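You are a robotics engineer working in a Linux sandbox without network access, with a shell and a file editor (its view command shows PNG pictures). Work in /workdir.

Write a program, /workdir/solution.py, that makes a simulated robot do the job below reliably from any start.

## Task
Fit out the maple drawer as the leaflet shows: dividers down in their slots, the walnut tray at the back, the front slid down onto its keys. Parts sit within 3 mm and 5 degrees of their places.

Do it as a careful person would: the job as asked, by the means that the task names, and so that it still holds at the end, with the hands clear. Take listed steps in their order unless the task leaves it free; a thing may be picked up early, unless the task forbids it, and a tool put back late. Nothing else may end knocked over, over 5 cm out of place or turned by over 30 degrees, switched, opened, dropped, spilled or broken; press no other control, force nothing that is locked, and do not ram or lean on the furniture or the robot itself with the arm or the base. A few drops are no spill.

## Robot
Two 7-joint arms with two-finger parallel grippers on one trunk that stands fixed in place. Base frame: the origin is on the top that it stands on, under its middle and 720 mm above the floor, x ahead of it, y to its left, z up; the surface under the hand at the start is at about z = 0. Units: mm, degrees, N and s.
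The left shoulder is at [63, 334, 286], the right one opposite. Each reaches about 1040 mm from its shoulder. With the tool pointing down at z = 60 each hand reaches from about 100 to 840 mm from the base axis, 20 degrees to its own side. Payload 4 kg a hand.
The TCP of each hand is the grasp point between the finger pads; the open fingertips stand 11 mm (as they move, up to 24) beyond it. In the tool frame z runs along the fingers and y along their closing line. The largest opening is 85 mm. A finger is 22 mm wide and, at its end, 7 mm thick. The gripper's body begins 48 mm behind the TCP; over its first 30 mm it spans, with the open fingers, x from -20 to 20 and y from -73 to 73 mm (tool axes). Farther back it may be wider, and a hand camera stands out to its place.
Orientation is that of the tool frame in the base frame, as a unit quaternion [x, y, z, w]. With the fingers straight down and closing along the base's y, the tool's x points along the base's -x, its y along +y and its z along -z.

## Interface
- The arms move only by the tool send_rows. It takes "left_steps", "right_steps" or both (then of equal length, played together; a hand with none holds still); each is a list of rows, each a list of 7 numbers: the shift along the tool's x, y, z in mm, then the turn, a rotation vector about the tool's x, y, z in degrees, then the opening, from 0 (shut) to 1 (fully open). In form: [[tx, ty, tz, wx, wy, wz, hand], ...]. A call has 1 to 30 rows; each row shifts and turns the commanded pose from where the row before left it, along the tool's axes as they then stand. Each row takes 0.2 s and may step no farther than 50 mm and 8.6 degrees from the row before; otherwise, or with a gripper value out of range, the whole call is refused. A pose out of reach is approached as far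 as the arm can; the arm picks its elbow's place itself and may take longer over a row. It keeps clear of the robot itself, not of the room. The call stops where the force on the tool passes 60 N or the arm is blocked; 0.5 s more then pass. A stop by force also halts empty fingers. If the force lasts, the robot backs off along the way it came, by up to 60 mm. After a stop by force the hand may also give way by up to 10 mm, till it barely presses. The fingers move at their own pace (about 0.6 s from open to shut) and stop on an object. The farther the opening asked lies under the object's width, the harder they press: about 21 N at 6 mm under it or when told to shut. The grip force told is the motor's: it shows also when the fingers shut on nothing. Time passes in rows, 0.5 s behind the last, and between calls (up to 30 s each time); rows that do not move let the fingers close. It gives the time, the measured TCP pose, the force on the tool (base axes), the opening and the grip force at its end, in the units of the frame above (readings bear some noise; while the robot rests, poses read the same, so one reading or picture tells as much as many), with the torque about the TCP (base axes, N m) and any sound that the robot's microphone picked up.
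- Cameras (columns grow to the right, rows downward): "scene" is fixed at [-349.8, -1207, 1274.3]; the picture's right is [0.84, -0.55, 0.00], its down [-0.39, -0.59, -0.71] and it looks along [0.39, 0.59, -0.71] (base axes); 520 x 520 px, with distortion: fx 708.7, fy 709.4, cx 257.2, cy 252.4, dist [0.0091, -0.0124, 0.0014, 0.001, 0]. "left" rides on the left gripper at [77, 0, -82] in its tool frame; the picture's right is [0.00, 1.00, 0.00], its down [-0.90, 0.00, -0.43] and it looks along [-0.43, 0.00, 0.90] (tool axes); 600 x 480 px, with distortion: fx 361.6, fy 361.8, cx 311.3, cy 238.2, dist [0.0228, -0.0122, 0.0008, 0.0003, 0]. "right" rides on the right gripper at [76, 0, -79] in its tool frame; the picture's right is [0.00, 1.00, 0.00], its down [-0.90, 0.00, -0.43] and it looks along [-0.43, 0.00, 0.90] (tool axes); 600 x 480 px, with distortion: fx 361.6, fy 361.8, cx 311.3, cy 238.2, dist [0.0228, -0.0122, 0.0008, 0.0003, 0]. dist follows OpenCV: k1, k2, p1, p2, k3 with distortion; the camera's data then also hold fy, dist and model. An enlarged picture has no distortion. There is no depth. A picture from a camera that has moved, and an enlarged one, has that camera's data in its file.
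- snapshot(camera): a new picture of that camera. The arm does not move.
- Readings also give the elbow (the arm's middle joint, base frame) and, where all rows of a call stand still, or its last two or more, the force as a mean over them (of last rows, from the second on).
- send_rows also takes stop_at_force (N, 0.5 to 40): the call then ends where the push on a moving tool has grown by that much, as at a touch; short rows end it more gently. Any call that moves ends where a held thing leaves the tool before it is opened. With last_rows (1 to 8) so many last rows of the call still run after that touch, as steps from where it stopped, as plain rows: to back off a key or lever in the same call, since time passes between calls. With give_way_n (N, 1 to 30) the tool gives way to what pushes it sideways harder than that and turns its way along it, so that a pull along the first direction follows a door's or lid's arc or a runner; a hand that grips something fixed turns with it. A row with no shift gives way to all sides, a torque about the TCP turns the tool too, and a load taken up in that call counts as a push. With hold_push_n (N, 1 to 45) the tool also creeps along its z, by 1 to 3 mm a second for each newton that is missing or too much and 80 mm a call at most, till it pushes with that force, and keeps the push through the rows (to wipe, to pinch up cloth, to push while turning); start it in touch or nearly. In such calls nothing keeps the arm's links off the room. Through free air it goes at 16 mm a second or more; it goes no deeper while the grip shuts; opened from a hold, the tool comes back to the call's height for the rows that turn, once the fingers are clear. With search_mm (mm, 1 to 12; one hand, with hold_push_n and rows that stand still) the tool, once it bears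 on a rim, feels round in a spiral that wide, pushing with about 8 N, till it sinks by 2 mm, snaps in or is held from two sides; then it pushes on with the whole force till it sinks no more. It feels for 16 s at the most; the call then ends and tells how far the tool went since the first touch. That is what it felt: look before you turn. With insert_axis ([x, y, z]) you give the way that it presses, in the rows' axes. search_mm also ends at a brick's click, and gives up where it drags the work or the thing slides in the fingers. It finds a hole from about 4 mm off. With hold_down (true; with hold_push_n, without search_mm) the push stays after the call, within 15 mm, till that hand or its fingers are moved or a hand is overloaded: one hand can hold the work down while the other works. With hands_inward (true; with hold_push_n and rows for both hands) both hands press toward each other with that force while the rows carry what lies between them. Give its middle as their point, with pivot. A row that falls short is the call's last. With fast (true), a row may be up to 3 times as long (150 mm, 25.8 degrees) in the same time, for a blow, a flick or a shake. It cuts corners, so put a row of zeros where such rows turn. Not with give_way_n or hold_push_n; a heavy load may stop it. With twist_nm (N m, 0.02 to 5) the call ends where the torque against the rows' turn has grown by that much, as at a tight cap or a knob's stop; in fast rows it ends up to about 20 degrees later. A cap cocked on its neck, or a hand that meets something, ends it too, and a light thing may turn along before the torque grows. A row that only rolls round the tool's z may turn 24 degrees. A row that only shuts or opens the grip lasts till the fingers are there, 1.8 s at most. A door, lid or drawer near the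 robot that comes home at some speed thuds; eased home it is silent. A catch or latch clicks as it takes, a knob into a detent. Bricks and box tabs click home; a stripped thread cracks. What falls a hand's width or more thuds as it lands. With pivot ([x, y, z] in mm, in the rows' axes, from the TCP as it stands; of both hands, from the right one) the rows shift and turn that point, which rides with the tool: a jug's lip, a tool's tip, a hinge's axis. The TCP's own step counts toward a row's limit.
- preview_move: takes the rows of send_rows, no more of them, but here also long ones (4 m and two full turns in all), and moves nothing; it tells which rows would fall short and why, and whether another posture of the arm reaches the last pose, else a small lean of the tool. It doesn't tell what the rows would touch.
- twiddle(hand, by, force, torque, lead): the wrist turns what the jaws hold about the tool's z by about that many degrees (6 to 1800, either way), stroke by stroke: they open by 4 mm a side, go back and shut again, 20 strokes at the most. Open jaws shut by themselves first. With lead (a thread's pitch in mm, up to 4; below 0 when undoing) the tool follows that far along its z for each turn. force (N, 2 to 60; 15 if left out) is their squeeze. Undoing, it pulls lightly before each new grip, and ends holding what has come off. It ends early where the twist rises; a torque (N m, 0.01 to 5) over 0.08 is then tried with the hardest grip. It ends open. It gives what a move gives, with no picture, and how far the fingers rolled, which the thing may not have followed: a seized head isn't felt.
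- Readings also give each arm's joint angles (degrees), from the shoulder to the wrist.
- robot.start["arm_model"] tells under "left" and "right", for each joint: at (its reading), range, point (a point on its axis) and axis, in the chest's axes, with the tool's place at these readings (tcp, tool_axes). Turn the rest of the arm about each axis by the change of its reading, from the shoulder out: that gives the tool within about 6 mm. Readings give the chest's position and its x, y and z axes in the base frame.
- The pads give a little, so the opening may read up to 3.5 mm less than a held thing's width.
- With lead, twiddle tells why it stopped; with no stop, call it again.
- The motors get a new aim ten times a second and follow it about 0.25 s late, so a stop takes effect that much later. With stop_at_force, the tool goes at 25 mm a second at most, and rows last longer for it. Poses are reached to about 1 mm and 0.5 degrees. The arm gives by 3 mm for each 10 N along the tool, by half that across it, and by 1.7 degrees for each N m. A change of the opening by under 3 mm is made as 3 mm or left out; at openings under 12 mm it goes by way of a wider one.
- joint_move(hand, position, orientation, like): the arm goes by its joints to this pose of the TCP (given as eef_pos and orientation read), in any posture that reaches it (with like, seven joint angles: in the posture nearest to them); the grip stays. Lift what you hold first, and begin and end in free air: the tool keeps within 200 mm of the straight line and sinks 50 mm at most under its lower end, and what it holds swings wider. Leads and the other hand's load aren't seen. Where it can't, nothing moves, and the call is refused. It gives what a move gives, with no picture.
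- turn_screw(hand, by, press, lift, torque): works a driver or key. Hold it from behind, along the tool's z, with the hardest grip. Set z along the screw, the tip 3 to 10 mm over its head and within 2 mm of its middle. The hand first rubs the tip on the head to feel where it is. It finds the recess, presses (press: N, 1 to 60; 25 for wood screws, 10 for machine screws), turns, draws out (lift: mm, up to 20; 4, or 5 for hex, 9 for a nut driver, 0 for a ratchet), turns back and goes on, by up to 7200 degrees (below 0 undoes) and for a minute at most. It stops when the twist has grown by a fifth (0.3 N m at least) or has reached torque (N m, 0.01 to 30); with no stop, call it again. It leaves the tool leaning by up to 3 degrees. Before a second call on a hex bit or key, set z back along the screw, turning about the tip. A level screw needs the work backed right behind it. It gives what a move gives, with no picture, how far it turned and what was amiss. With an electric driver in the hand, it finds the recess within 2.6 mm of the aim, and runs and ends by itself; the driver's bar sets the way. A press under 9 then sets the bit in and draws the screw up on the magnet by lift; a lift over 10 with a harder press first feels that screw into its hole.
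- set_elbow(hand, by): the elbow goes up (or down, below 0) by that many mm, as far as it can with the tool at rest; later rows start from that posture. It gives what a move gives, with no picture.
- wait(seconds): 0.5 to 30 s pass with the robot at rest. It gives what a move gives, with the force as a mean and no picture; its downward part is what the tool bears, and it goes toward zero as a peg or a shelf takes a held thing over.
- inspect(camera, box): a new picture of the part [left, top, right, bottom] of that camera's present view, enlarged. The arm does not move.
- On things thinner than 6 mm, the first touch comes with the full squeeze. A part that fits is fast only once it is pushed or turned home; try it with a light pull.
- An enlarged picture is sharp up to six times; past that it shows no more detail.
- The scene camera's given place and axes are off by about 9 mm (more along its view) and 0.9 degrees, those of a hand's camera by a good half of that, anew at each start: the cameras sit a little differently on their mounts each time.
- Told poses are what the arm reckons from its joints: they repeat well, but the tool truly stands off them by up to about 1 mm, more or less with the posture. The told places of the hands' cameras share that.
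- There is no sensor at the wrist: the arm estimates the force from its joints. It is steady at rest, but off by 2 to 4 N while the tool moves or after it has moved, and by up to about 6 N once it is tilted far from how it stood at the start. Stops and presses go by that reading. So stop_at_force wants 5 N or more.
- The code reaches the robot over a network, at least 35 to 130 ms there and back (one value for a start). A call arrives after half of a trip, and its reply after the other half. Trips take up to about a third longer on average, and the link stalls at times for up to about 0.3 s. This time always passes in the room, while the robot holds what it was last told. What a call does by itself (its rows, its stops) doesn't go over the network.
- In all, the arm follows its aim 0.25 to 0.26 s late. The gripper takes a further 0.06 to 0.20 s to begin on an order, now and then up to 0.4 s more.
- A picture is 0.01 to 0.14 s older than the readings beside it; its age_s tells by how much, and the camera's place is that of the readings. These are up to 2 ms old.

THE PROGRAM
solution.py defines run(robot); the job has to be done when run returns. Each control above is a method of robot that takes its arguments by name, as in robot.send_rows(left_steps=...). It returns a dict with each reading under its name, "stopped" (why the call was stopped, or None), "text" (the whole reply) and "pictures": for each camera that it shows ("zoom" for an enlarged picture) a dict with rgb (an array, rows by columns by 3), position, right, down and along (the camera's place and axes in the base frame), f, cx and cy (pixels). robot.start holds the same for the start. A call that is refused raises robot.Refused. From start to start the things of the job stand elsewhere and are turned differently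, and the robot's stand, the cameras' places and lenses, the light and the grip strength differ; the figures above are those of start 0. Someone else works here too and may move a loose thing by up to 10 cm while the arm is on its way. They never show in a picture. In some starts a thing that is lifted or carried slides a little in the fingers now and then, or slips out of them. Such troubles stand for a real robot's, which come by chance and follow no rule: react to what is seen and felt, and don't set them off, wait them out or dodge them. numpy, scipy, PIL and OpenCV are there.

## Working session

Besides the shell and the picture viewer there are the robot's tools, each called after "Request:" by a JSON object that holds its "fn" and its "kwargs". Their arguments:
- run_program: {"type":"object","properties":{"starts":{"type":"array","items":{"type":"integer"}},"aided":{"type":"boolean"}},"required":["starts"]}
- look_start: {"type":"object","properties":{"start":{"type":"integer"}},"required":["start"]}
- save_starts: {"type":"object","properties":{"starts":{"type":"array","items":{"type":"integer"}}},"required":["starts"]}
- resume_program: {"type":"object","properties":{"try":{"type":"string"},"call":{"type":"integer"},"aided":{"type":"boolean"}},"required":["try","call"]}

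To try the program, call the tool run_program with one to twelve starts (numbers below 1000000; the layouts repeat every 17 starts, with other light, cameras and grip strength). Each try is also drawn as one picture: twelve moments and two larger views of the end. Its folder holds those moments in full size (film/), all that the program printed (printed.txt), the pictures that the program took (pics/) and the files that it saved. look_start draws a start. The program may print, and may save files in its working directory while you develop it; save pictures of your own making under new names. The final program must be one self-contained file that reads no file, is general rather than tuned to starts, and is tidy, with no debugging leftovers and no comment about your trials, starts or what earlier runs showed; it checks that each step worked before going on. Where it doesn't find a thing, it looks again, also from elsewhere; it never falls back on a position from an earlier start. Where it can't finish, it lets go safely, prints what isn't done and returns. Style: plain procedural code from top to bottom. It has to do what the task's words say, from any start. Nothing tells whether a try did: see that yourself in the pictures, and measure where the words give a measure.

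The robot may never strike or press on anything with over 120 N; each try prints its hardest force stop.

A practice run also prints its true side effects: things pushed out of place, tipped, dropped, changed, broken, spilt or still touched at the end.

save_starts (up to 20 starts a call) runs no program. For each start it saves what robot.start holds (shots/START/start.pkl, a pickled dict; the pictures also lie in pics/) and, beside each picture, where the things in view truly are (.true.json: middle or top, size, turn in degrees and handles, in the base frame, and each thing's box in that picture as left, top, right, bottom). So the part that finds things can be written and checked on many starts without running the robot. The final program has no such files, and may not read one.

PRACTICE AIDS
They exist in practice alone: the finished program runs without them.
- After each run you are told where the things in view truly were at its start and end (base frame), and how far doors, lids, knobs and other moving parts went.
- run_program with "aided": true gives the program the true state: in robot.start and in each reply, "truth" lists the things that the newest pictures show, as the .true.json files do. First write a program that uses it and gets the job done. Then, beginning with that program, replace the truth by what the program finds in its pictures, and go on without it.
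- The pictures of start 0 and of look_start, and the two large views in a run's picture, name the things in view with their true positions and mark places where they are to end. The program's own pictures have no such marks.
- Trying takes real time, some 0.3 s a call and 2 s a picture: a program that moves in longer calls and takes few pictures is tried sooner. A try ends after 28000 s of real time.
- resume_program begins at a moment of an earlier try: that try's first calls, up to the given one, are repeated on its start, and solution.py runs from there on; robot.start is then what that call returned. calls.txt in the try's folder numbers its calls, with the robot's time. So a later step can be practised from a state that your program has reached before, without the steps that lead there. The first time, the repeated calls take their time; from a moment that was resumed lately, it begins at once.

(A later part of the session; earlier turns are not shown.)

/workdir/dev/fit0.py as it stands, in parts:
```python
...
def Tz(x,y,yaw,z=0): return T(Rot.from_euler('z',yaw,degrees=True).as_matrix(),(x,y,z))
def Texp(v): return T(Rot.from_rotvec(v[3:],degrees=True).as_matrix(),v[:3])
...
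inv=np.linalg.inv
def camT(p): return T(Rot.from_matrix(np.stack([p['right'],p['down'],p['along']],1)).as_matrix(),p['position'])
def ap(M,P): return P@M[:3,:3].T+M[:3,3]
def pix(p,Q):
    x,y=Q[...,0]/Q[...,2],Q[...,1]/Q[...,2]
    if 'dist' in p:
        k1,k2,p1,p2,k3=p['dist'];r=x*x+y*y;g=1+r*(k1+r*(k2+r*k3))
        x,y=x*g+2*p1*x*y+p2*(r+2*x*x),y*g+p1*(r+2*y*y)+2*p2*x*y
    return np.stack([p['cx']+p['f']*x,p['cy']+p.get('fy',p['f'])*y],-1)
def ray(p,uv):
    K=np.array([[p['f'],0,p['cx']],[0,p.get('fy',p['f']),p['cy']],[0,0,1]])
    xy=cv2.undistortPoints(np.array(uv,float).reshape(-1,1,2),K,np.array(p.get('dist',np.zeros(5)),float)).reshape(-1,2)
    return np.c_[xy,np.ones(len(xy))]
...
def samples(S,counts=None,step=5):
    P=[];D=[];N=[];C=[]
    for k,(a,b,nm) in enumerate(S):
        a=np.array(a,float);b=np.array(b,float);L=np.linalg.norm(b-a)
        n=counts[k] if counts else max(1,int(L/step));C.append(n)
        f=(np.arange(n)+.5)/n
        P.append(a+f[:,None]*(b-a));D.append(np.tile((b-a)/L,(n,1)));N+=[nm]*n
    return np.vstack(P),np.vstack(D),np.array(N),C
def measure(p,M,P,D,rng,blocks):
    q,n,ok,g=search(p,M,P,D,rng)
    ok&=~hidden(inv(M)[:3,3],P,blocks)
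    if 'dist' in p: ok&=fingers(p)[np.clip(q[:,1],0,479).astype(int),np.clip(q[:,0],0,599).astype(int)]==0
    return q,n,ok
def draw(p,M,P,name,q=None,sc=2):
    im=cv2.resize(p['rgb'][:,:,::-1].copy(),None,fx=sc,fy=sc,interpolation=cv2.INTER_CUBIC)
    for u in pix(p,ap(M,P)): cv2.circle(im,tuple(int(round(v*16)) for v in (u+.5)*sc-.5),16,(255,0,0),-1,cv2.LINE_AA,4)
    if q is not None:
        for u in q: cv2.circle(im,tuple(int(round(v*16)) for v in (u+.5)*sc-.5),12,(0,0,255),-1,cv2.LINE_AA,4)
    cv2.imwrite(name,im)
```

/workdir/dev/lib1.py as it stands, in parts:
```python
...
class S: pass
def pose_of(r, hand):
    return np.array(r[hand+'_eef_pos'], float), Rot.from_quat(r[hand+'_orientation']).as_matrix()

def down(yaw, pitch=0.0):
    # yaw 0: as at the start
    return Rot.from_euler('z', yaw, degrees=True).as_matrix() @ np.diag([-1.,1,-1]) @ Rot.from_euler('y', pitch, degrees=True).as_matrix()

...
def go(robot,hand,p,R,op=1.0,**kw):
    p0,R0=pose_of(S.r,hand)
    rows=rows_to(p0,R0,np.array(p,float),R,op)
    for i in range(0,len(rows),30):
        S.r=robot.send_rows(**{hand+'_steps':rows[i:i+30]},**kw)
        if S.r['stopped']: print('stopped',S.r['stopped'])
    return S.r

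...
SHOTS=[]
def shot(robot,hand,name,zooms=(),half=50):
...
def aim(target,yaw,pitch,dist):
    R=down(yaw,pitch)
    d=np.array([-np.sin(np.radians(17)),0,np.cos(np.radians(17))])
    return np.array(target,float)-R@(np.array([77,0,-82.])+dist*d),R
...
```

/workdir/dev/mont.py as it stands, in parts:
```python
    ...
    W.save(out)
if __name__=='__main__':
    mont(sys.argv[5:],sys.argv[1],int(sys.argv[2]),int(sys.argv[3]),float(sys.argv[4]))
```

```bash
cd /workdir; cat > /tmp/c.py <<'EOF'
import sys;sys.path.insert(0,'/workdir/dev')
from fit0 import *
A={s['name']:s for s in pickle.load(open('runs/005_start4/shots.pkl','rb'))}
A.update({s['name']:s for s in pickle.load(open('runs/006_start4/shots.pkl','rb'))})
X={'left':Texp(np.array([1.769,4.85,10.325,-0.217,0.411,-0.152])),'right':Texp(np.array([2.707,-1.355,0.193,0.175,0.625,0.742]))}
def C(n): return camT(A[n]['pic'])@X[A[n]['hand']]
def pfit(segs,q0,keys,names,pose,blocks=[],rngs=(4,2,2),step=3,out=None,free=False):
    q0=dict(q0)
    cnt=samples(segs(q0),step=step)[3]
    W=lambda q:Tz(q['px'],q['py'],q['yaw'],q.get('pz',0))
    for rng in rngs:
        P,D,N,_=samples(segs(q0),cnt)
        obs=[measure(A[n]['pic'],inv(C(n))@W(q0),P,D,rng*(3 if '_z' in n else 1),blocks) for n in names]
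        def f(v):
            q=dict(q0);q.update(zip(keys,v));P=samples(segs(q),cnt)[0]
            return np.concatenate([((pix(A[m]['pic'],ap(inv(C(m))@W(q),P[ok]))-u[ok])*n[ok]).sum(1)/(3 if '_z' in m else 1) for m,(u,n,ok) in zip(names,obs)]+[(v-[q0[k] for k in keys])*.02])
        r=least_squares(f,[q0[k] for k in keys],loss='cauchy',f_scale=.4)
        q0.update(zip(keys,r.x))
    print({k:round(float(q0[k]),2) for k in keys},np.median(abs(r.fun)).round(2),len(r.fun))
    if out: 
        i=names.index(out);draw(A[out]['pic'],inv(C(out))@W(q0),samples(segs(q0),cnt)[0][obs[i][2]],'/tmp/d.png',obs[i][0][obs[i][2]])
    return q0
def hit(n,uv,axis,val,W=np.eye(4),rot=True):
    p=A[n]['pic'];uv=np.array(uv,float).reshape(-1,2)
    if rot: uv=np.array([p['rgb'].shape[1]-1,p['rgb'].shape[0]-1])-uv
    M=inv(W)@C(n);d=ray(p,uv)@M[:3,:3].T;o=M[:3,3]
    return o+d*((val-o[axis])/d[:,axis])[:,None]
if __name__=='__main__':
    def long(q):
        L=q['L'];H=40;S=[]
        ns=[q[k] for k in('n0','n1','n2','n3')];w=q['w']
        e=[-L+3]+[n+u*(w+3) for n in ns for u in(-1,1)]+[L-3]
        for sg in(1,-1):
            S+=[((e[i],sg*q['t'],H),(e[i+1],sg*q['t'],H),'') for i in range(0,10,2)]
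        S+=[((u*L,-3,3),(u*L,-3,37),'') for u in(1,-1)]+[((-L+3,-3,q['b']),(-60,-3,q['b']),''),((L-3,-3,q['b']),(60,-3,q['b']),'')]
        for n in ns:
            S+=[((n+u*w,-3,22),(n+u*w,-3,37),'') for u in(1,-1)]+[((n-2,-3,q['nd']),(n+2,-3,q['nd']),'')]
        return S
    q=pfit(long,dict(px=355,py=150,yaw=0,pz=6,L=116.5,n0=-72,n1=-47,n2=12,n3=64,w=3.5,t=3,nd=20,b=0),'px py yaw pz L n0 n1 n2 n3 w t nd b'.split(),['long','long_z0','long_z1','long_z2','longtop','longtop_z0','longtop_z1','longtop_z2','L05','L07','slotA'],None,[((-116,-3,0),(116,3,19))],out='long')
    def tray(q):
        X,Y,x,y,w=[q[k] for k in 'X Y x y w'.split()];H=33;S=[]
        for sg in(1,-1):
            S+=[((-X+2,sg*Y,H),(X-2,sg*Y,H),''),((sg*X,-Y+2,H),(sg*X,Y-2,H),'')]
            e=[-x+2]+[c+u*(w+2) for c in(-q['s'],0,q['s']) for u in(-1,1)]+[x-2]
            for z in(H,q['F']):
                S+=[((e[i],sg*y,z),(e[i+1],sg*y,z),'') for i in range(0,8,2)]+[((sg*x,-y+2,z),(sg*x,y-2,z),'')]
            for c in(-q['s'],0,q['s']):
                S+=[((c+u*w,sg*y,8),(c+u*w,sg*y,31),'') for u in(1,-1)]+[((c-2,sg*q['d'],H),(c+2,sg*q['d'],H),'')]
        return S
    TB=[((-136,-52,0),(136,-44,33)),((-136,44,0),(136,52,33)),((-136,-52,0),(-129,52,33)),((129,-52,0),(136,52,33))]
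    q=pfit(tray,dict(px=327.6,py=-249,yaw=0,pz=0,X=136.5,Y=52,x=128.5,y=44,w=3.5,s=65,F=4,d=48),'px py yaw pz X Y x y w s F d'.split(),['tray','tray_z0','tray_z1','rack','keys','keystop','R01','R09','R11','R12','slats'],None,TB)
    Bw=Tz(382.53,-42.09,2.24)
    o=lambda c,r,pts:np.array(pts)-[600*c,480*r]
    print('key head face',hit('keys_z0',o(2,1,[(1470,546),(1541,544),(1567,575),(1430,581),(1507,774),(1383,779)]),1,-131,Bw))
    print('key neck',hit('keys_z0',o(2,1,[(1478,521),(1512,520)]),1,-125,Bw))
    print('key top',hit('keystop_z0',o(1,2,[(767,1146),(768,1166),(934,1158),(932,1137),(812,1140),(891,1137),(815,1154),(885,1151),(815,1147)]),2,62,Bw))
    print('wall',hit('keystop_z0',o(1,2,[(700,1113),(1000,1097)]),2,85,Bw))
    print('key L', hit('keys',o(1,1,[(780,791),(800,790),(992,783),(1012,782)]),1,-131,Bw))
    def front(q):
        L=q['L'];H=105;S=[((-L+2,0,H),(L-2,0,H),''),((-L+2,-q['t'],H),(L-2,-q['t'],H),''),((-L+2,0,q['b']),(L-2,0,q['b']),'')]
        for u in(1,-1):
            S+=[((u*L,0,3),(u*L,0,H-3),''),((u*L,-2,H),(u*L,-14,H),'')]
            S+=[((u*q['g']+v*q['w'],0,6),(u*q['g']+v*q['w'],0,60),'') for v in(1,-1)]+[((u*q['g']-3,0,q['gt']),(u*q['g']+3,0,q['gt']),'')]
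        return S
    print('front top',hit('fronttop',[(98,280),(490,277),(292,306),(292,322)],2,105))
    print('front top z',hit('fronttop_z0',o(2,2,[(1500,1092),(1500,1141),(1500,1212),(1500,1246),(1500,1262)]),2,105,Tz(362,460,11)))
    q=pfit(front,dict(px=358.2,py=479.6,yaw=11,pz=0,L=155,t=18,g=100,w=5,gt=68,b=0),'px py yaw pz L t g w gt b'.split(),['frontback','frontback_z0','frontback_z1','frontback_z2','fronttop','fronttop_z1'],None,[((-155,-18,0),(155,0,105))],rngs=(6,4,2,2))
    Fw=Tz(q['px'],q['py'],q['yaw'])
    print('groove',hit('frontback_z1',o(0,1,[(162,566),(240,566),(265,872),(334,872),(256,883),(351,883)]),1,0,Fw))
    print('groove back',hit('frontback_z1',o(0,1,[(300,843)]),2,0,Fw))
    print('side',hit('slats_z1',o(2,1,[(1604,574),(1620,584),(1607,695),(1557,698),(1545,808),(1531,817)]),0,326+3-1.5))
EOF
python3 /tmp/c.py
```

```text
{'px': 355.79, 'py': 150.58, 'yaw': -0.18, 'pz': 5.75, 'L': 116.29, 'n0': -69.98, 'n1': -46.89, 'n2': 11.88, 'n3': 63.8, 'w': 3.42, 't': 3.03, 'nd': 19.56, 'b': 0.86} 0.24 1175
{'px': 327.76, 'py': -247.97, 'yaw': -0.24, 'pz': -0.0, 'X': 136.38, 'Y': 52.01, 'x': 128.35, 'y': 44.07, 'w': 3.44, 's': 65.8, 'F': 5.65, 'd': 48.25} 0.3 3862
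key head face [[  85.538 -131.      71.687]
 [  94.786 -131.      71.549]
 [  99.434 -131.      65.724]
 [  81.424 -131.      65.608]
 [  99.429 -131.      26.226]
 [  81.657 -131.      26.232]]
key neck [[  88.556 -125.      70.372]
 [  93.067 -125.      70.313]]
key top [[  80.821 -127.545   62.   ]
 [  80.827 -129.74    62.   ]
 [  99.185 -129.91    62.   ]
 [  99.1   -127.6     62.   ]
 [  85.827 -127.172   62.   ]
 [  94.572 -127.341   62.   ]
 [  86.08  -128.724   62.   ]
 [  93.824 -128.836   62.   ]
 [  86.119 -127.958   62.   ]]
wall [[  75.93  -124.339   85.   ]
 [ 106.071 -124.467   85.   ]]
key L [[ -97.162 -131.      25.789]
 [ -80.306 -131.      25.992]
 [  83.212 -131.      24.965]
 [ 100.284 -131.      25.256]]
front top [[207.113 448.833 105.   ]
 [511.322 510.274 105.   ]
 [362.494 458.163 105.   ]
 [364.822 446.089 105.   ]]
front top z [[ -2.886  20.727 105.   ]
 [ -2.886  14.254 105.   ]
 [ -2.886   4.951 105.   ]
 [ -2.886   0.528 105.   ]
 [ -2.886  -1.547 105.   ]]
{'px': 358.46, 'py': 480.44, 'yaw': 11.33, 'pz': 0.4, 'L': 154.74, 't': 16.51, 'g': 100.45, 'w': 5.83, 'gt': 69.58, 'b': 0.11} 0.16 761
groove [[94.363  0.    69.687]
 [84.966  0.    69.656]
 [94.668  0.     3.694]
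 [85.024  0.     3.662]
 [96.467  0.     0.932]
 [83.112  0.     0.887]]
groove back [[91.964 -6.937  0.   ]]
side [[ 327.5   -368.626   45.094]
 [ 327.5   -366.446   43.559]
 [ 327.5   -366.248   26.285]
 [ 327.5   -372.777   25.933]
 [ 327.5   -372.714    7.351]
 [ 327.5   -374.5      5.8  ]]
```

```bash
cd /workdir; df -h . | tail -1; cat shots/14/pics/000_scene.true.json | python3 -c "
import json,sys
print([t for t in json.load(sys.stdin)['things'] if 'front' in t['name']])"
cat dev/lib1.py > solution.py; cat >> solution.py <<'EOF'
def wrap(a): return (a+180)%360-180
def az(hand,p): return np.degrees(np.arctan2(p[1]-(330 if hand=='left' else -330),p[0]-60))
def trip(robot,hand,p,yaw,pitch,op=1.):
    p0,R0=pose_of(S.r,hand);p=np.array(p,float)
    y0=np.degrees(np.arctan2(-R0[0,1],R0[1,1]));t0=np.degrees(np.arcsin(R0[2,0]))
    q=S.r[hand+'_joint angles'][6]
    r0=-q+wrap(y0-az(hand,p0)-180+q); r1=wrap(yaw-az(hand,p)-180)
    dy=r1-r0+az(hand,p)-az(hand,p0)
    n=int(max(1,np.ceil(np.linalg.norm(p-p0)/40),np.ceil(np.hypot(dy,pitch-t0)/8)))
    rows=[];pa,Ra=p0,R0
    for i in range(1,n+1):
        pb,Rb=p0+(p-p0)*i/n,down(y0+dy*i/n,t0+(pitch-t0)*i/n)
        rows.append([*map(float,Ra.T@(pb-pa)),*map(float,Rot.from_matrix(Ra.T@Rb).as_rotvec(degrees=True)),op]);pa,Ra=pb,Rb
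    for i in range(0,n,30):
        S.r=robot.send_rows(**{hand+'_steps':rows[i:i+30]})
        for l in S.r['text'].split('\n'):
            if 'reach' in l or S.r['stopped']: print(l)
    print(hand,p.round(),yaw,pitch,S.r[hand+'_joint angles'],S.r[hand+'_elbow'])
def view(robot,hand,name,target,yaw,pitch,dist):
    trip(robot,hand,aim(target,yaw,pitch,dist)[0],yaw,pitch); shot(robot,hand,name)
def save(*a): pass
def run(robot):
    S.r=robot.start
    tr={}
    def note():
        for t in SHOTS[-1].get('truth',[]): pass
    for h in('left','right'):
        p,R=pose_of(S.r,h); go(robot,h,[p[0],p[1],400],R)
    view(robot,'left','S0',[380,450,0],180,13,600)
    view(robot,'right','S3',[380,-400,0],180,13,600)
    view(robot,'left','S1',[380,150,0],180,13,600)
    r=robot.snapshot(camera='scene'); truth=r['truth']+robot.start['truth']
    b=[t for t in truth if 'box' in t['name']][0]
    B=[b['centre'][0],b['centre'][1],85]
    for k,(yaw,pitch,dist) in enumerate([(225,13,330),(135,25,330),(45,13,330)]):
        view(robot,'left',f'L{k}',B,yaw,pitch,dist)
    for i,y in enumerate((0,)):
        t=[t for t in truth if 'cross' in t['name']]
        if t: view(robot,'left','rackL',[t[0]['centre'][0],t[0]['centre'][1]+22,40],90,0,330)
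    trip(robot,'left',[350,480,400],180,0)
    view(robot,'right','S2',[380,-120,0],180,13,600)
    for k,(yaw,pitch,dist) in enumerate([(135,13,330),(225,25,330),(315,13,330)]):
        view(robot,'right',f'R{k}',B,yaw,pitch,dist)
    t=[t for t in truth if 'middle' in t['name']]
    if t: view(robot,'right','rackR',[t[0]['centre'][0]+60,t[0]['centre'][1]+40,40],180,0,330)
    for s in SHOTS: s['pic']['rgb']=cv2.imencode('.png',s['pic']['rgb'])[1]
    pickle.dump(SHOTS,open('shots.pkl','wb'))
EOF
```

```text
/dev/vda        252G  1.6G   80G   2% /
[{'name': 'sage drawer front', 'centre': [383.0, 552.0, 56.0], 'size': [310.0, 40.0, 105.0], 'yaw': -122.0, 'tilt': 2, 'foot_top_z': [0.0, 113.0], 'box': [116, 308, 219, 354]}]
```

Request:
{"fn": "run_program", "kwargs": {"starts": [0,1,2,3,5,6,7,8,9,10,11,12], "aided": true}}

```text
start 0: the program ran to its end; ended at 47 s after 40 calls; force stops 0; side effects: none; picture: runs/008_start0/film.png
truly, at the start (base frame, mm): maple drawer box middle [384.0, -163.0, 43.0], turned 172.0 degrees; long divider middle [355.0, 50.0, 26.0], turned 0.0 degrees; long divider middle [355.0, 140.0, 26.0], turned 0.0 degrees; cross divider middle [355.0, 95.0, 26.0], turned 0.0 degrees; cross divider middle [355.0, 185.0, 26.0], turned 0.0 degrees; side divider middle [240.0, -515.0, 26.0], turned -90.0 degrees; side divider middle [326.0, -515.0, 26.0], turned -90.0 degrees; middle divider middle [283.0, -515.0, 26.0], turned -90.0 degrees; walnut top tray middle [303.0, -389.0, 17.0], turned 4.0 degrees; walnut slat middle [369.0, -515.0, 20.0], turned -90.0 degrees; walnut slat middle [412.0, -515.0, 20.0], turned -90.0 degrees; walnut slat middle [455.0, -515.0, 20.0], turned -90.0 degrees; sage drawer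 front middle [355.0, 264.0, 59.0], turned -180.0 degrees; drawer leaflet middle [674.0, -150.0, 133.0], turned -90.0 degrees
truly, at the end (base frame, mm): maple drawer box middle [384.0, -163.0, 43.0], turned 172.0 degrees; long divider middle [355.0, 50.0, 26.0], turned 0.0 degrees; long divider middle [355.0, 140.0, 26.0], turned 0.0 degrees; cross divider middle [355.0, 95.0, 26.0], turned 0.0 degrees; cross divider middle [355.0, 185.0, 26.0], turned 0.0 degrees; side divider middle [240.0, -515.0, 26.0], turned -90.0 degrees; side divider middle [326.0, -515.0, 26.0], turned -90.0 degrees; middle divider middle [283.0, -515.0, 26.0], turned -90.0 degrees; walnut top tray middle [303.0, -389.0, 17.0], turned 4.0 degrees; walnut slat middle [369.0, -515.0, 20.0], turned -90.0 degrees; walnut slat middle [412.0, -515.0, 20.0], turned -90.0 degrees; walnut slat middle [455.0, -515.0, 20.0], turned -90.0 degrees; sage drawer front middle [355.0, 264.0, 59.0], turned -180.0 degrees; drawer leaflet middle [674.0, -150.0, 133.0], turned -90.0 degrees
left [365. 450. 501.] 180 13 [-3.5, -5.7, 20.6, 77.0, -3.7, 96.4, 23.1] [19.9, 332.8, 704.9]
right hand out of reach, approached as far as the arm can: row 9 (row 9: joint 6, 7 at its end (1 is at the shoulder); short by 4.0 mm and 4.0 degrees)
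right [ 365. -400.  501.] 180 13 [30.8, 35.3, 112.9, 78.0, -34.9, 117.5, -175.3] [280.1, -215.0, 625.9]
left [365. 150. 501.] 180 13 [17.7, 0.2, -19.6, 72.3, 8.3, 97.4, -35.5] [60.8, 336.0, 707.0]
left hand out of reach, approached as far as the arm can: row 8 (row 8: the arm would meet the other arm; short by 38.0 mm and 4.0 degrees)
left [ 360. -187.  317.] 225 13 [51.4, 29.8, -20.6, 58.1, 23.0, 96.0, -99.2] [194.0, 172.0, 651.9]
left [ 327. -106.  305.] 135 25 [32.7, 16.5, -39.3, 97.3, 27.2, 49.1, -37.9] [160.9, 273.0, 689.9]
left [ 408. -139.  317.] 45 13 [25.5, 50.0, -63.5, 48.8, 31.5, 94.1, 65.3] [351.1, 201.1, 560.7]
left [355.  98. 274.] 90 0 [-6.8, 20.9, -60.9, 98.8, 19.6, 71.5, 31.4] [202.9, 356.1, 680.9]
left [350. 480. 400.] 180 0 [-53.8, 3.1, -27.8, 86.8, 1.4, 90.9, 26.0] [67.1, 350.1, 706.0]
right hand out of reach, approached as far as the arm can: row 1 (row 1: joint 6, 7 at its end (1 is at the shoulder); short by 23.0 mm and 7.0 degrees)
right [ 365. -120.  501.] 180 13 [31.2, 35.2, 113.1, 78.2, -34.7, 117.5, -175.3] [278.8, -214.0, 625.8]
right hand out of reach, approached as far as the arm can: row 1 (row 1: joint 6, 7 at its end (1 is at the shoulder); short by 16.0 mm and 8.0 degrees)
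right [ 360. -139.  317.] 135 13 [31.5, 35.4, 113.4, 78.6, -34.8, 117.4, -175.6] [279.0, -213.0, 624.9]
right hand out of reach, approached as far as the arm can: row 1 (row 1: joint 6, 7 at its end (1 is at the shoulder); short by 28.0 mm and 7.0 degrees)
right [ 327. -220.  305.] 225 25 [32.0, 35.6, 114.0, 79.3, -34.8, 117.2, -175.8] [278.9, -209.8, 625.0]
right hand out of reach, approached as far as the arm can: row 5 (row 5: joint 6, 7 at its end (1 is at the shoulder); short by 38.0 mm and 3.0 degrees)
right [ 408. -187.  317.] 315 13 [50.9, 44.7, 118.5, 90.7, -40.3, 117.5, -175.5] [260.9, -106.9, 581.0]
right hand out of reach, approached as far as the arm can: row 1 (row 1: joint 6, 7 at its end (1 is at the shoulder); short by 8.0 mm and 6.0 degrees)
right [ 362. -475.  274.] 180 0 [50.5, 44.9, 118.6, 91.2, -40.5, 117.3, -175.8] [262.8, -107.2, 579.8]

start 1: the program ran to its end; ended at 45 s after 40 calls; force stops 0; side effects: none; picture: runs/008_start1/film.png
truly, at the start (base frame, mm): maple drawer box middle [375.0, -153.0, 43.0], turned -87.0 degrees; long divider middle [305.0, 50.0, 26.0], turned 0.0 degrees; long divider middle [305.0, 140.0, 26.0], turned 0.0 degrees; cross divider middle [305.0, 95.0, 26.0], turned 0.0 degrees; cross divider middle [305.0, 185.0, 26.0], turned 0.0 degrees; side divider middle [190.0, -515.0, 26.0], turned -90.0 degrees; side divider middle [276.0, -515.0, 26.0], turned -90.0 degrees; middle divider middle [233.0, -515.0, 26.0], turned -90.0 degrees; walnut top tray middle [328.0, -388.0, 17.0], turned 1.0 degrees; walnut slat middle [319.0, -515.0, 20.0], turned -90.0 degrees; walnut slat middle [362.0, -515.0, 20.0], turned -90.0 degrees; walnut slat middle [405.0, -515.0, 20.0], turned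 -90.0 degrees; sage drawer front middle [305.0, 263.0, 59.0], turned 180.0 degrees; drawer leaflet middle [624.0, -150.0, 133.0], turned -90.0 degrees
truly, at the end (base frame, mm): maple drawer box middle [375.0, -153.0, 43.0], turned -87.0 degrees; long divider middle [305.0, 50.0, 26.0], turned 0.0 degrees; long divider middle [305.0, 140.0, 26.0], turned 0.0 degrees; cross divider middle [305.0, 95.0, 26.0], turned 0.0 degrees; cross divider middle [305.0, 185.0, 26.0], turned 0.0 degrees; side divider middle [190.0, -515.0, 26.0], turned -90.0 degrees; side divider middle [276.0, -515.0, 26.0], turned -90.0 degrees; middle divider middle [233.0, -515.0, 26.0], turned -90.0 degrees; walnut top tray middle [328.0, -388.0, 17.0], turned 1.0 degrees; walnut slat middle [319.0, -515.0, 20.0], turned -90.0 degrees; walnut slat middle [362.0, -515.0, 20.0], turned -90.0 degrees; walnut slat middle [405.0, -515.0, 20.0], turned -90.0 degrees; sage drawer front middle [305.0, 263.0, 59.0], turned 180.0 degrees; drawer leaflet middle [624.0, -150.0, 133.0], turned -90.0 degrees
left [365. 450. 501.] 180 13 [5.4, -6.3, 28.0, 77.3, -2.4, 96.3, 21.9] [18.0, 339.9, 703.9]
right hand out of reach, approached as far as the arm can: row 9 (row 9: joint 6, 7 at its end (1 is at the shoulder); short by 6.0 mm and 7.0 degrees)
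right [ 365. -400.  501.] 180 13 [32.2, 36.3, 110.7, 76.2, -36.6, 117.6, -175.1] [281.9, -206.0, 621.1]
left [365. 150. 501.] 180 13 [27.9, 0.0, -9.4, 72.4, 8.3, 97.3, -35.5] [61.8, 335.0, 707.0]
left hand out of reach, approached as far as the arm can: row 7 (row 7: the arm would meet the other arm; short by 5.0 mm and 1.0 degrees)
left [ 351. -177.  317.] 225 13 [53.7, 27.2, -14.9, 61.2, 19.8, 94.3, -96.9] [177.0, 180.0, 661.0]
left [318. -96. 305.] 135 25 [38.9, 13.4, -30.5, 99.5, 22.2, 47.4, -34.4] [136.9, 275.8, 695.9]
left [ 399. -129.  317.] 45 13 [25.1, 45.8, -56.4, 53.3, 24.7, 90.7, 67.2] [332.8, 210.9, 583.2]
left [305.  98. 274.] 90 0 [-2.1, 12.0, -53.6, 104.9, 10.2, 68.0, 35.4] [141.9, 341.1, 699.1]
left [350. 480. 400.] 180 0 [-41.0, 2.2, -14.0, 87.0, 0.6, 91.0, 27.1] [67.8, 343.9, 706.1]
right hand out of reach, approached as far as the arm can: row 1 (row 1: joint 6, 7 at its end (1 is at the shoulder); short by 22.0 mm and 8.0 degrees)
right [ 365. -120.  501.] 180 13 [32.3, 36.3, 110.9, 76.3, -36.6, 117.6, -175.5] [282.1, -206.2, 620.9]
right hand out of reach, approached as far as the arm can: row 1 (row 1: joint 6, 7 at its end (1 is at the shoulder); short by 15.0 mm and 7.0 degrees)
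right [ 351. -129.  317.] 135 13 [33.2, 36.5, 111.7, 77.2, -36.7, 117.0, -175.7] [280.8, -202.1, 621.1]
right hand out of reach, approached as far as the arm can: row 1 (row 1: joint 6, 7 at its end (1 is at the shoulder); short by 24.0 mm and 7.0 degrees)
right [ 318. -210.  305.] 225 25 [33.5, 37.2, 113.3, 78.3, -37.3, 117.4, -175.3] [284.1, -199.0, 617.0]
right hand out of reach, approached as far as the arm can: row 4 (row 4: joint 6, 7 at its end (1 is at the shoulder); short by 25.0 mm and 2.0 degrees)
right [ 399. -177.  317.] 315 13 [49.8, 43.5, 117.1, 88.6, -40.1, 117.2, -175.9] [261.0, -115.0, 586.9]
right hand out of reach, approached as far as the arm can: row 1 (row 1: joint 6, 7 at its end (1 is at the shoulder); short by 9.0 mm and 6.0 degrees)
right [ 312. -475.  274.] 180 0 [49.2, 44.4, 118.2, 89.3, -40.4, 117.6, -175.2] [266.0, -114.0, 582.9]

start 2: the program ran to its end; ended at 45 s after 41 calls; force stops 0; side effects: none; picture: runs/008_start2/film.png
truly, at the start (base frame, mm): maple drawer box middle [348.0, -35.0, 43.0], turned -95.0 degrees; long divider middle [355.0, 150.0, 26.0], turned 0.0 degrees; long divider middle [355.0, 240.0, 26.0], turned 0.0 degrees; cross divider middle [355.0, 195.0, 26.0], turned 0.0 degrees; cross divider middle [355.0, 285.0, 26.0], turned 0.0 degrees; side divider middle [240.0, -415.0, 26.0], turned -90.0 degrees; side divider middle [326.0, -415.0, 26.0], turned -90.0 degrees; middle divider middle [283.0, -415.0, 26.0], turned -90.0 degrees; walnut top tray middle [320.0, -279.0, 17.0], turned 0.0 degrees; walnut slat middle [369.0, -415.0, 20.0], turned -90.0 degrees; walnut slat middle [412.0, -415.0, 20.0], turned -90.0 degrees; walnut slat middle [455.0, -415.0, 20.0], turned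 -90.0 degrees; sage drawer front middle [421.0, 451.0, 53.0], turned 1.0 degrees; drawer leaflet middle [641.0, -26.0, 133.0], turned -99.0 degrees
truly, at the end (base frame, mm): maple drawer box middle [348.0, -35.0, 43.0], turned -95.0 degrees; long divider middle [355.0, 150.0, 26.0], turned 0.0 degrees; long divider middle [355.0, 240.0, 26.0], turned 0.0 degrees; cross divider middle [355.0, 195.0, 26.0], turned 0.0 degrees; cross divider middle [355.0, 285.0, 26.0], turned 0.0 degrees; side divider middle [240.0, -415.0, 26.0], turned -90.0 degrees; side divider middle [326.0, -415.0, 26.0], turned -90.0 degrees; middle divider middle [283.0, -415.0, 26.0], turned -90.0 degrees; walnut top tray middle [320.0, -279.0, 17.0], turned 0.0 degrees; walnut slat middle [369.0, -415.0, 20.0], turned -90.0 degrees; walnut slat middle [412.0, -415.0, 20.0], turned -90.0 degrees; walnut slat middle [455.0, -415.0, 20.0], turned -90.0 degrees; sage drawer front middle [421.0, 451.0, 53.0], turned 1.0 degrees
left [365. 450. 501.] 180 13 [-43.0, -4.6, -13.6, 76.4, -7.5, 96.6, 27.6] [29.9, 309.9, 704.9]
right hand out of reach, approached as far as the arm can: row 7 (row 7: joint 6, 7 at its end (1 is at the shoulder); short by 8.0 mm and 7.0 degrees)
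right [ 365. -400.  501.] 180 13 [-40.8, 43.0, -107.3, 72.3, 45.4, 117.4, 175.5] [264.9, -525.0, 598.0]
left [365. 150. 501.] 180 13 [-23.3, 1.9, -61.8, 71.4, 9.8, 97.1, -36.4] [64.0, 340.9, 707.1]
left [324. -59. 317.] 225 13 [43.2, 29.3, -35.8, 72.7, 27.7, 90.5, -123.3] [211.9, 196.0, 654.0]
left [291.  22. 305.] 135 25 [6.7, -5.2, -45.3, 115.8, -0.7, 43.2, -7.4] [19.0, 342.1, 703.9]
left [372. -11. 317.] 45 13 [15.9, 25.8, -36.2, 78.0, 1.6, 79.7, 85.9] [234.8, 287.0, 666.0]
left [355. 198. 274.] 90 0 [2.3, 5.3, -23.6, 108.0, 2.5, 66.7, 63.4] [97.0, 334.1, 705.0]
left [350. 480. 400.] 180 0 [-23.7, 1.6, 4.2, 87.7, -0.1, 90.9, 27.6] [69.0, 340.1, 706.0]
right hand out of reach, approached as far as the arm can: row 1 (row 1: joint 6, 7 at its end (1 is at the shoulder); short by 11.0 mm and 7.0 degrees)
right [ 365. -120.  501.] 180 13 [-40.4, 42.9, -107.3, 72.4, 45.3, 117.4, 175.7] [265.9, -522.9, 597.9]
right hand out of reach, approached as far as the arm can: row 2 (row 2: joint 6, 7 at its end (1 is at the shoulder); short by 27.0 mm and 8.0 degrees)
right [324. -11. 317.] 135 13 [-36.9, 44.5, -110.0, 75.8, 46.1, 117.5, 175.5] [284.0, -516.1, 590.0]
right hand out of reach, approached as far as the arm can: row 1 (row 1: joint 6, 7 at its end (1 is at the shoulder); short by 9.0 mm and 7.0 degrees)
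right [291. -92. 305.] 225 25 [-36.9, 44.7, -110.4, 76.4, 46.0, 117.3, 175.8] [285.1, -515.8, 589.1]
right hand out of reach, approached as far as the arm can: row 1 (row 1: joint 6, 7 at its end (1 is at the shoulder); short by 6.0 mm and 7.0 degrees)
right hand out of reach, approached as far as the arm can: row 1 (row 1: joint 6, 7 at its end (1 is at the shoulder); short by 6.0 mm and 7.0 degrees)
right [372. -59. 317.] 315 13 [-37.0, 45.3, -111.8, 77.6, 46.7, 117.2, 175.9] [287.0, -518.9, 585.9]
right hand out of reach, approached as far as the arm can: row 1 (row 1: joint 6, 7 at its end (1 is at the shoulder); short by 9.0 mm and 7.0 degrees)
right [ 362. -375.  274.] 180 0 [-36.9, 46.1, -112.8, 78.5, 47.1, 117.4, 175.3] [291.0, -521.0, 582.0]

start 3: the program ran to its end; ended at 46 s after 41 calls; force stops 0; side effects: none; picture: runs/008_start3/film.png
truly, at the start (base frame, mm): maple drawer box middle [396.0, -41.0, 43.0], turned -94.0 degrees; long divider middle [355.0, 150.0, 26.0], turned 0.0 degrees; long divider middle [355.0, 240.0, 26.0], turned 0.0 degrees; cross divider middle [355.0, 195.0, 26.0], turned 0.0 degrees; cross divider middle [355.0, 285.0, 26.0], turned 0.0 degrees; side divider middle [240.0, -415.0, 26.0], turned -90.0 degrees; side divider middle [326.0, -415.0, 26.0], turned -90.0 degrees; middle divider middle [283.0, -415.0, 26.0], turned -90.0 degrees; walnut top tray middle [374.0, -291.0, 17.0], turned -2.0 degrees; walnut slat middle [369.0, -415.0, 20.0], turned -90.0 degrees; walnut slat middle [412.0, -415.0, 20.0], turned -90.0 degrees; walnut slat middle [455.0, -415.0, 20.0], turned -90.0 degrees; sage drawer front middle [389.0, 447.0, 53.0], turned -165.0 degrees; drawer leaflet middle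 [661.0, -96.0, 133.0], turned -87.0 degrees
truly, at the end (base frame, mm): maple drawer box middle [396.0, -41.0, 43.0], turned -94.0 degrees; long divider middle [355.0, 150.0, 26.0], turned 0.0 degrees; long divider middle [355.0, 240.0, 26.0], turned 0.0 degrees; cross divider middle [355.0, 195.0, 26.0], turned 0.0 degrees; cross divider middle [355.0, 285.0, 26.0], turned 0.0 degrees; side divider middle [240.0, -415.0, 26.0], turned -90.0 degrees; side divider middle [326.0, -415.0, 26.0], turned -90.0 degrees; middle divider middle [283.0, -415.0, 26.0], turned -90.0 degrees; walnut top tray middle [374.0, -291.0, 17.0], turned -2.0 degrees; walnut slat middle [369.0, -415.0, 20.0], turned -90.0 degrees; walnut slat middle [412.0, -415.0, 20.0], turned -90.0 degrees; walnut slat middle [455.0, -415.0, 20.0], turned -90.0 degrees; sage drawer front middle [389.0, 447.0, 53.0], turned -165.0 degrees
left [365. 450. 501.] 180 13 [-22.2, -4.8, 4.3, 76.7, -5.4, 96.4, 25.2] [26.2, 322.0, 704.9]
right hand out of reach, approached as far as the arm can: row 8 (row 8: joint 6, 7 at its end (1 is at the shoulder); short by 8.0 mm and 7.0 degrees)
right [ 365. -400.  501.] 180 13 [130.3, -41.0, 60.8, 83.2, 38.5, 117.5, 175.2] [242.0, -532.0, 607.0]
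left [365. 150. 501.] 180 13 [1.9, 0.8, -35.8, 71.4, 8.5, 97.6, -35.7] [61.9, 336.0, 707.2]
left [372. -65. 317.] 225 13 [45.7, 31.1, -24.9, 66.9, 24.6, 89.6, -114.3] [214.0, 180.0, 646.9]
left [339.  16. 305.] 135 25 [5.5, 1.4, -44.3, 111.6, 4.2, 42.5, -7.1] [66.8, 337.0, 706.9]
left [420. -17. 317.] 45 13 [8.3, 37.5, -55.9, 68.4, 17.6, 85.8, 77.4] [309.9, 302.1, 622.9]
left [355. 198. 274.] 90 0 [-20.3, 8.1, -49.4, 107.4, 6.6, 67.2, 58.2] [108.0, 356.0, 703.0]
left [350. 480. 400.] 180 0 [-46.2, 2.5, -19.9, 86.8, 1.0, 90.8, 26.2] [67.0, 346.2, 706.0]
right hand out of reach, approached as far as the arm can: row 1 (row 1: joint 6, 7 at its end (1 is at the shoulder); short by 11.0 mm and 7.0 degrees)
right [ 365. -120.  501.] 180 13 [130.6, -41.0, 60.9, 83.2, 38.6, 117.6, 175.4] [243.0, -531.0, 607.0]
right hand out of reach, approached as far as the arm can: row 2 (row 2: joint 6, 7 at its end (1 is at the shoulder); short by 26.0 mm and 8.0 degrees)
right [372. -17. 317.] 135 13 [137.3, -42.9, 60.7, 85.2, 40.1, 117.7, 175.3] [273.2, -514.9, 598.0]
right hand out of reach, approached as far as the arm can: row 1 (row 1: joint 6, 7 at its end (1 is at the shoulder); short by 8.0 mm and 7.0 degrees)
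right [339. -98. 305.] 225 25 [137.4, -43.0, 60.5, 85.7, 40.1, 117.4, 175.5] [274.0, -515.1, 596.9]
right hand out of reach, approached as far as the arm can: row 1 (row 1: joint 6, 7 at its end (1 is at the shoulder); short by 6.0 mm and 7.0 degrees)
right hand out of reach, approached as far as the arm can: row 1 (row 1: joint 6, 7 at its end (1 is at the shoulder); short by 6.0 mm and 7.0 degrees)
right [420. -65. 317.] 315 13 [137.7, -44.0, 58.9, 86.8, 40.8, 117.5, 175.5] [279.0, -518.1, 592.2]
right hand out of reach, approached as far as the arm can: row 1 (row 1: joint 6, 7 at its end (1 is at the shoulder); short by 10.0 mm and 7.0 degrees)
right [ 362. -375.  274.] 180 0 [137.6, -44.1, 58.7, 87.5, 40.8, 117.2, 175.5] [279.2, -519.0, 592.1]

start 5: the program ran to its end; ended at 47 s after 40 calls; force stops 0; side effects: none; picture: runs/008_start5/film.png
truly, at the start (base frame, mm): maple drawer box middle [270.0, -52.0, 43.0], turned 180.0 degrees; long divider middle [355.0, 150.0, 26.0], turned 0.0 degrees; long divider middle [355.0, 240.0, 26.0], turned 0.0 degrees; cross divider middle [355.0, 195.0, 26.0], turned 0.0 degrees; cross divider middle [355.0, 285.0, 26.0], turned 0.0 degrees; side divider middle [240.0, -415.0, 26.0], turned -90.0 degrees; side divider middle [326.0, -415.0, 26.0], turned -90.0 degrees; middle divider middle [283.0, -415.0, 26.0], turned -90.0 degrees; walnut top tray middle [353.0, -285.0, 17.0], turned -2.0 degrees; walnut slat middle [369.0, -415.0, 20.0], turned -90.0 degrees; walnut slat middle [412.0, -415.0, 20.0], turned -90.0 degrees; walnut slat middle [455.0, -415.0, 20.0], turned -90.0 degrees; sage drawer front middle [355.0, 363.0, 59.0], turned 180.0 degrees; drawer leaflet middle [636.0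, -103.0, 133.0], turned -94.0 degrees
truly, at the end (base frame, mm): maple drawer box middle [270.0, -52.0, 43.0], turned 180.0 degrees; long divider middle [355.0, 150.0, 26.0], turned 0.0 degrees; long divider middle [355.0, 240.0, 26.0], turned 0.0 degrees; cross divider middle [355.0, 195.0, 26.0], turned 0.0 degrees; cross divider middle [355.0, 285.0, 26.0], turned 0.0 degrees; side divider middle [240.0, -415.0, 26.0], turned -90.0 degrees; side divider middle [326.0, -415.0, 26.0], turned -90.0 degrees; middle divider middle [283.0, -415.0, 26.0], turned -90.0 degrees; walnut top tray middle [353.0, -285.0, 17.0], turned -2.0 degrees; walnut slat middle [369.0, -415.0, 20.0], turned -90.0 degrees; walnut slat middle [412.0, -415.0, 20.0], turned -90.0 degrees; walnut slat middle [455.0, -415.0, 20.0], turned -90.0 degrees; sage drawer front middle [355.0, 363.0, 59.0], turned 180.0 degrees; drawer leaflet middle [636.0, -103.0, 133.0], turned -94.0 degrees
left [365. 450. 501.] 180 13 [-23.8, -4.7, 3.4, 76.5, -5.9, 96.6, 25.7] [26.1, 321.0, 704.9]
right hand out of reach, approached as far as the arm can: row 6 (row 6: joint 6, 7 at its end (1 is at the shoulder); short by 3.0 mm and 3.0 degrees)
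right [ 365. -400.  501.] 180 13 [-41.1, 42.8, -107.3, 72.4, 45.4, 117.3, 175.0] [263.1, -524.9, 599.0]
left [365. 150. 501.] 180 13 [0.7, 0.9, -37.2, 71.8, 8.8, 97.3, -35.9] [63.0, 337.2, 706.9]
left [246. -76. 317.] 225 13 [61.1, 24.7, -19.4, 75.9, 18.9, 88.5, -126.2] [149.0, 180.0, 669.2]
left [213.   5. 305.] 135 25 [55.6, -6.9, -17.1, 118.8, 13.2, 46.2, -35.8] [34.8, 376.9, 703.0]
left [294. -28. 317.] 45 13 [49.7, 15.5, 3.1, 87.7, -14.4, 76.8, 91.8] [137.1, 247.1, 691.0]
left [355. 198. 274.] 90 0 [37.9, 4.2, 14.9, 108.6, -1.0, 67.4, 67.4] [89.1, 314.1, 705.2]
left [350. 480. 400.] 180 0 [9.9, 0.9, 38.9, 88.8, -0.7, 90.5, 29.2] [71.8, 335.0, 706.0]
right hand out of reach, approached as far as the arm can: row 1 (row 1: joint 6, 7 at its end (1 is at the shoulder); short by 11.0 mm and 7.0 degrees)
right [ 365. -120.  501.] 180 13 [-40.8, 42.7, -107.3, 72.6, 45.3, 117.4, 175.4] [264.1, -524.0, 599.0]
right hand out of reach, approached as far as the arm can: row 5 (row 5: joint 6, 7 at its end (1 is at the shoulder); short by 8.0 mm and 3.0 degrees)
right [246. -28. 317.] 135 13 [-22.0, 48.0, -116.3, 87.8, 45.0, 117.5, 175.0] [341.0, -458.8, 571.8]
right hand out of reach, approached as far as the arm can: row 1 (row 1: joint 6, 7 at its end (1 is at the shoulder); short by 8.0 mm and 7.0 degrees)
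right [ 213. -109.  305.] 225 25 [-21.9, 48.1, -116.6, 88.1, 45.0, 117.4, 175.4] [342.0, -458.9, 571.1]
right hand out of reach, approached as far as the arm can: row 1 (row 1: joint 6, 7 at its end (1 is at the shoulder); short by 4.0 mm and 7.0 degrees)
right [294. -76. 317.] 315 13 [-21.8, 48.2, -116.7, 88.2, 45.1, 117.4, 175.7] [342.0, -459.0, 570.0]
right hand out of reach, approached as far as the arm can: row 1 (row 1: joint 6, 7 at its end (1 is at the shoulder); short by 15.0 mm and 7.0 degrees)
right [ 362. -375.  274.] 180 0 [-22.3, 48.4, -117.2, 88.9, 45.2, 117.0, 175.7] [342.0, -461.1, 570.1]

start 6: the program ran to its end; ended at 44 s after 41 calls; force stops 0; side effects: none; picture: runs/008_start6/film.png
truly, at the start (base frame, mm): maple drawer box middle [375.0, -82.0, 43.0], turned -175.0 degrees; long divider middle [355.0, 100.0, 26.0], turned 0.0 degrees; long divider middle [355.0, 190.0, 26.0], turned 0.0 degrees; cross divider middle [355.0, 145.0, 26.0], turned 0.0 degrees; cross divider middle [355.0, 235.0, 26.0], turned 0.0 degrees; side divider middle [240.0, -465.0, 26.0], turned -90.0 degrees; side divider middle [326.0, -465.0, 26.0], turned -90.0 degrees; middle divider middle [283.0, -465.0, 26.0], turned -90.0 degrees; walnut top tray middle [331.0, -324.0, 17.0], turned 8.0 degrees; walnut slat middle [369.0, -465.0, 20.0], turned -90.0 degrees; walnut slat middle [412.0, -465.0, 20.0], turned -90.0 degrees; walnut slat middle [455.0, -465.0, 20.0], turned -90.0 degrees; sage drawer front middle [349.0, 375.0, 53.0], turned 6.0 degrees; drawer leaflet middle [662.0, -143.0, 133.0], turned -88.0 degrees
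truly, at the end (base frame, mm): maple drawer box middle [375.0, -82.0, 43.0], turned -175.0 degrees; long divider middle [355.0, 100.0, 26.0], turned 0.0 degrees; long divider middle [355.0, 190.0, 26.0], turned 0.0 degrees; cross divider middle [355.0, 145.0, 26.0], turned 0.0 degrees; cross divider middle [355.0, 235.0, 26.0], turned 0.0 degrees; side divider middle [240.0, -465.0, 26.0], turned -90.0 degrees; side divider middle [326.0, -465.0, 26.0], turned -90.0 degrees; middle divider middle [283.0, -465.0, 26.0], turned -90.0 degrees; walnut top tray middle [331.0, -324.0, 17.0], turned 8.0 degrees; walnut slat middle [369.0, -465.0, 20.0], turned -90.0 degrees; walnut slat middle [412.0, -465.0, 20.0], turned -90.0 degrees; walnut slat middle [455.0, -465.0, 20.0], turned -90.0 degrees; sage drawer front middle [349.0, 375.0, 53.0], turned 6.0 degrees; drawer leaflet middle [662.0, -143.0, 133.0], turned -88.0 degrees
left [365. 450. 501.] 180 13 [-16.4, -5.0, 9.4, 76.8, -4.8, 96.3, 24.4] [24.1, 325.0, 705.1]
right hand out of reach, approached as far as the arm can: row 6 (row 6: joint 6, 7 at its end (1 is at the shoulder); short by 4.0 mm and 4.0 degrees)
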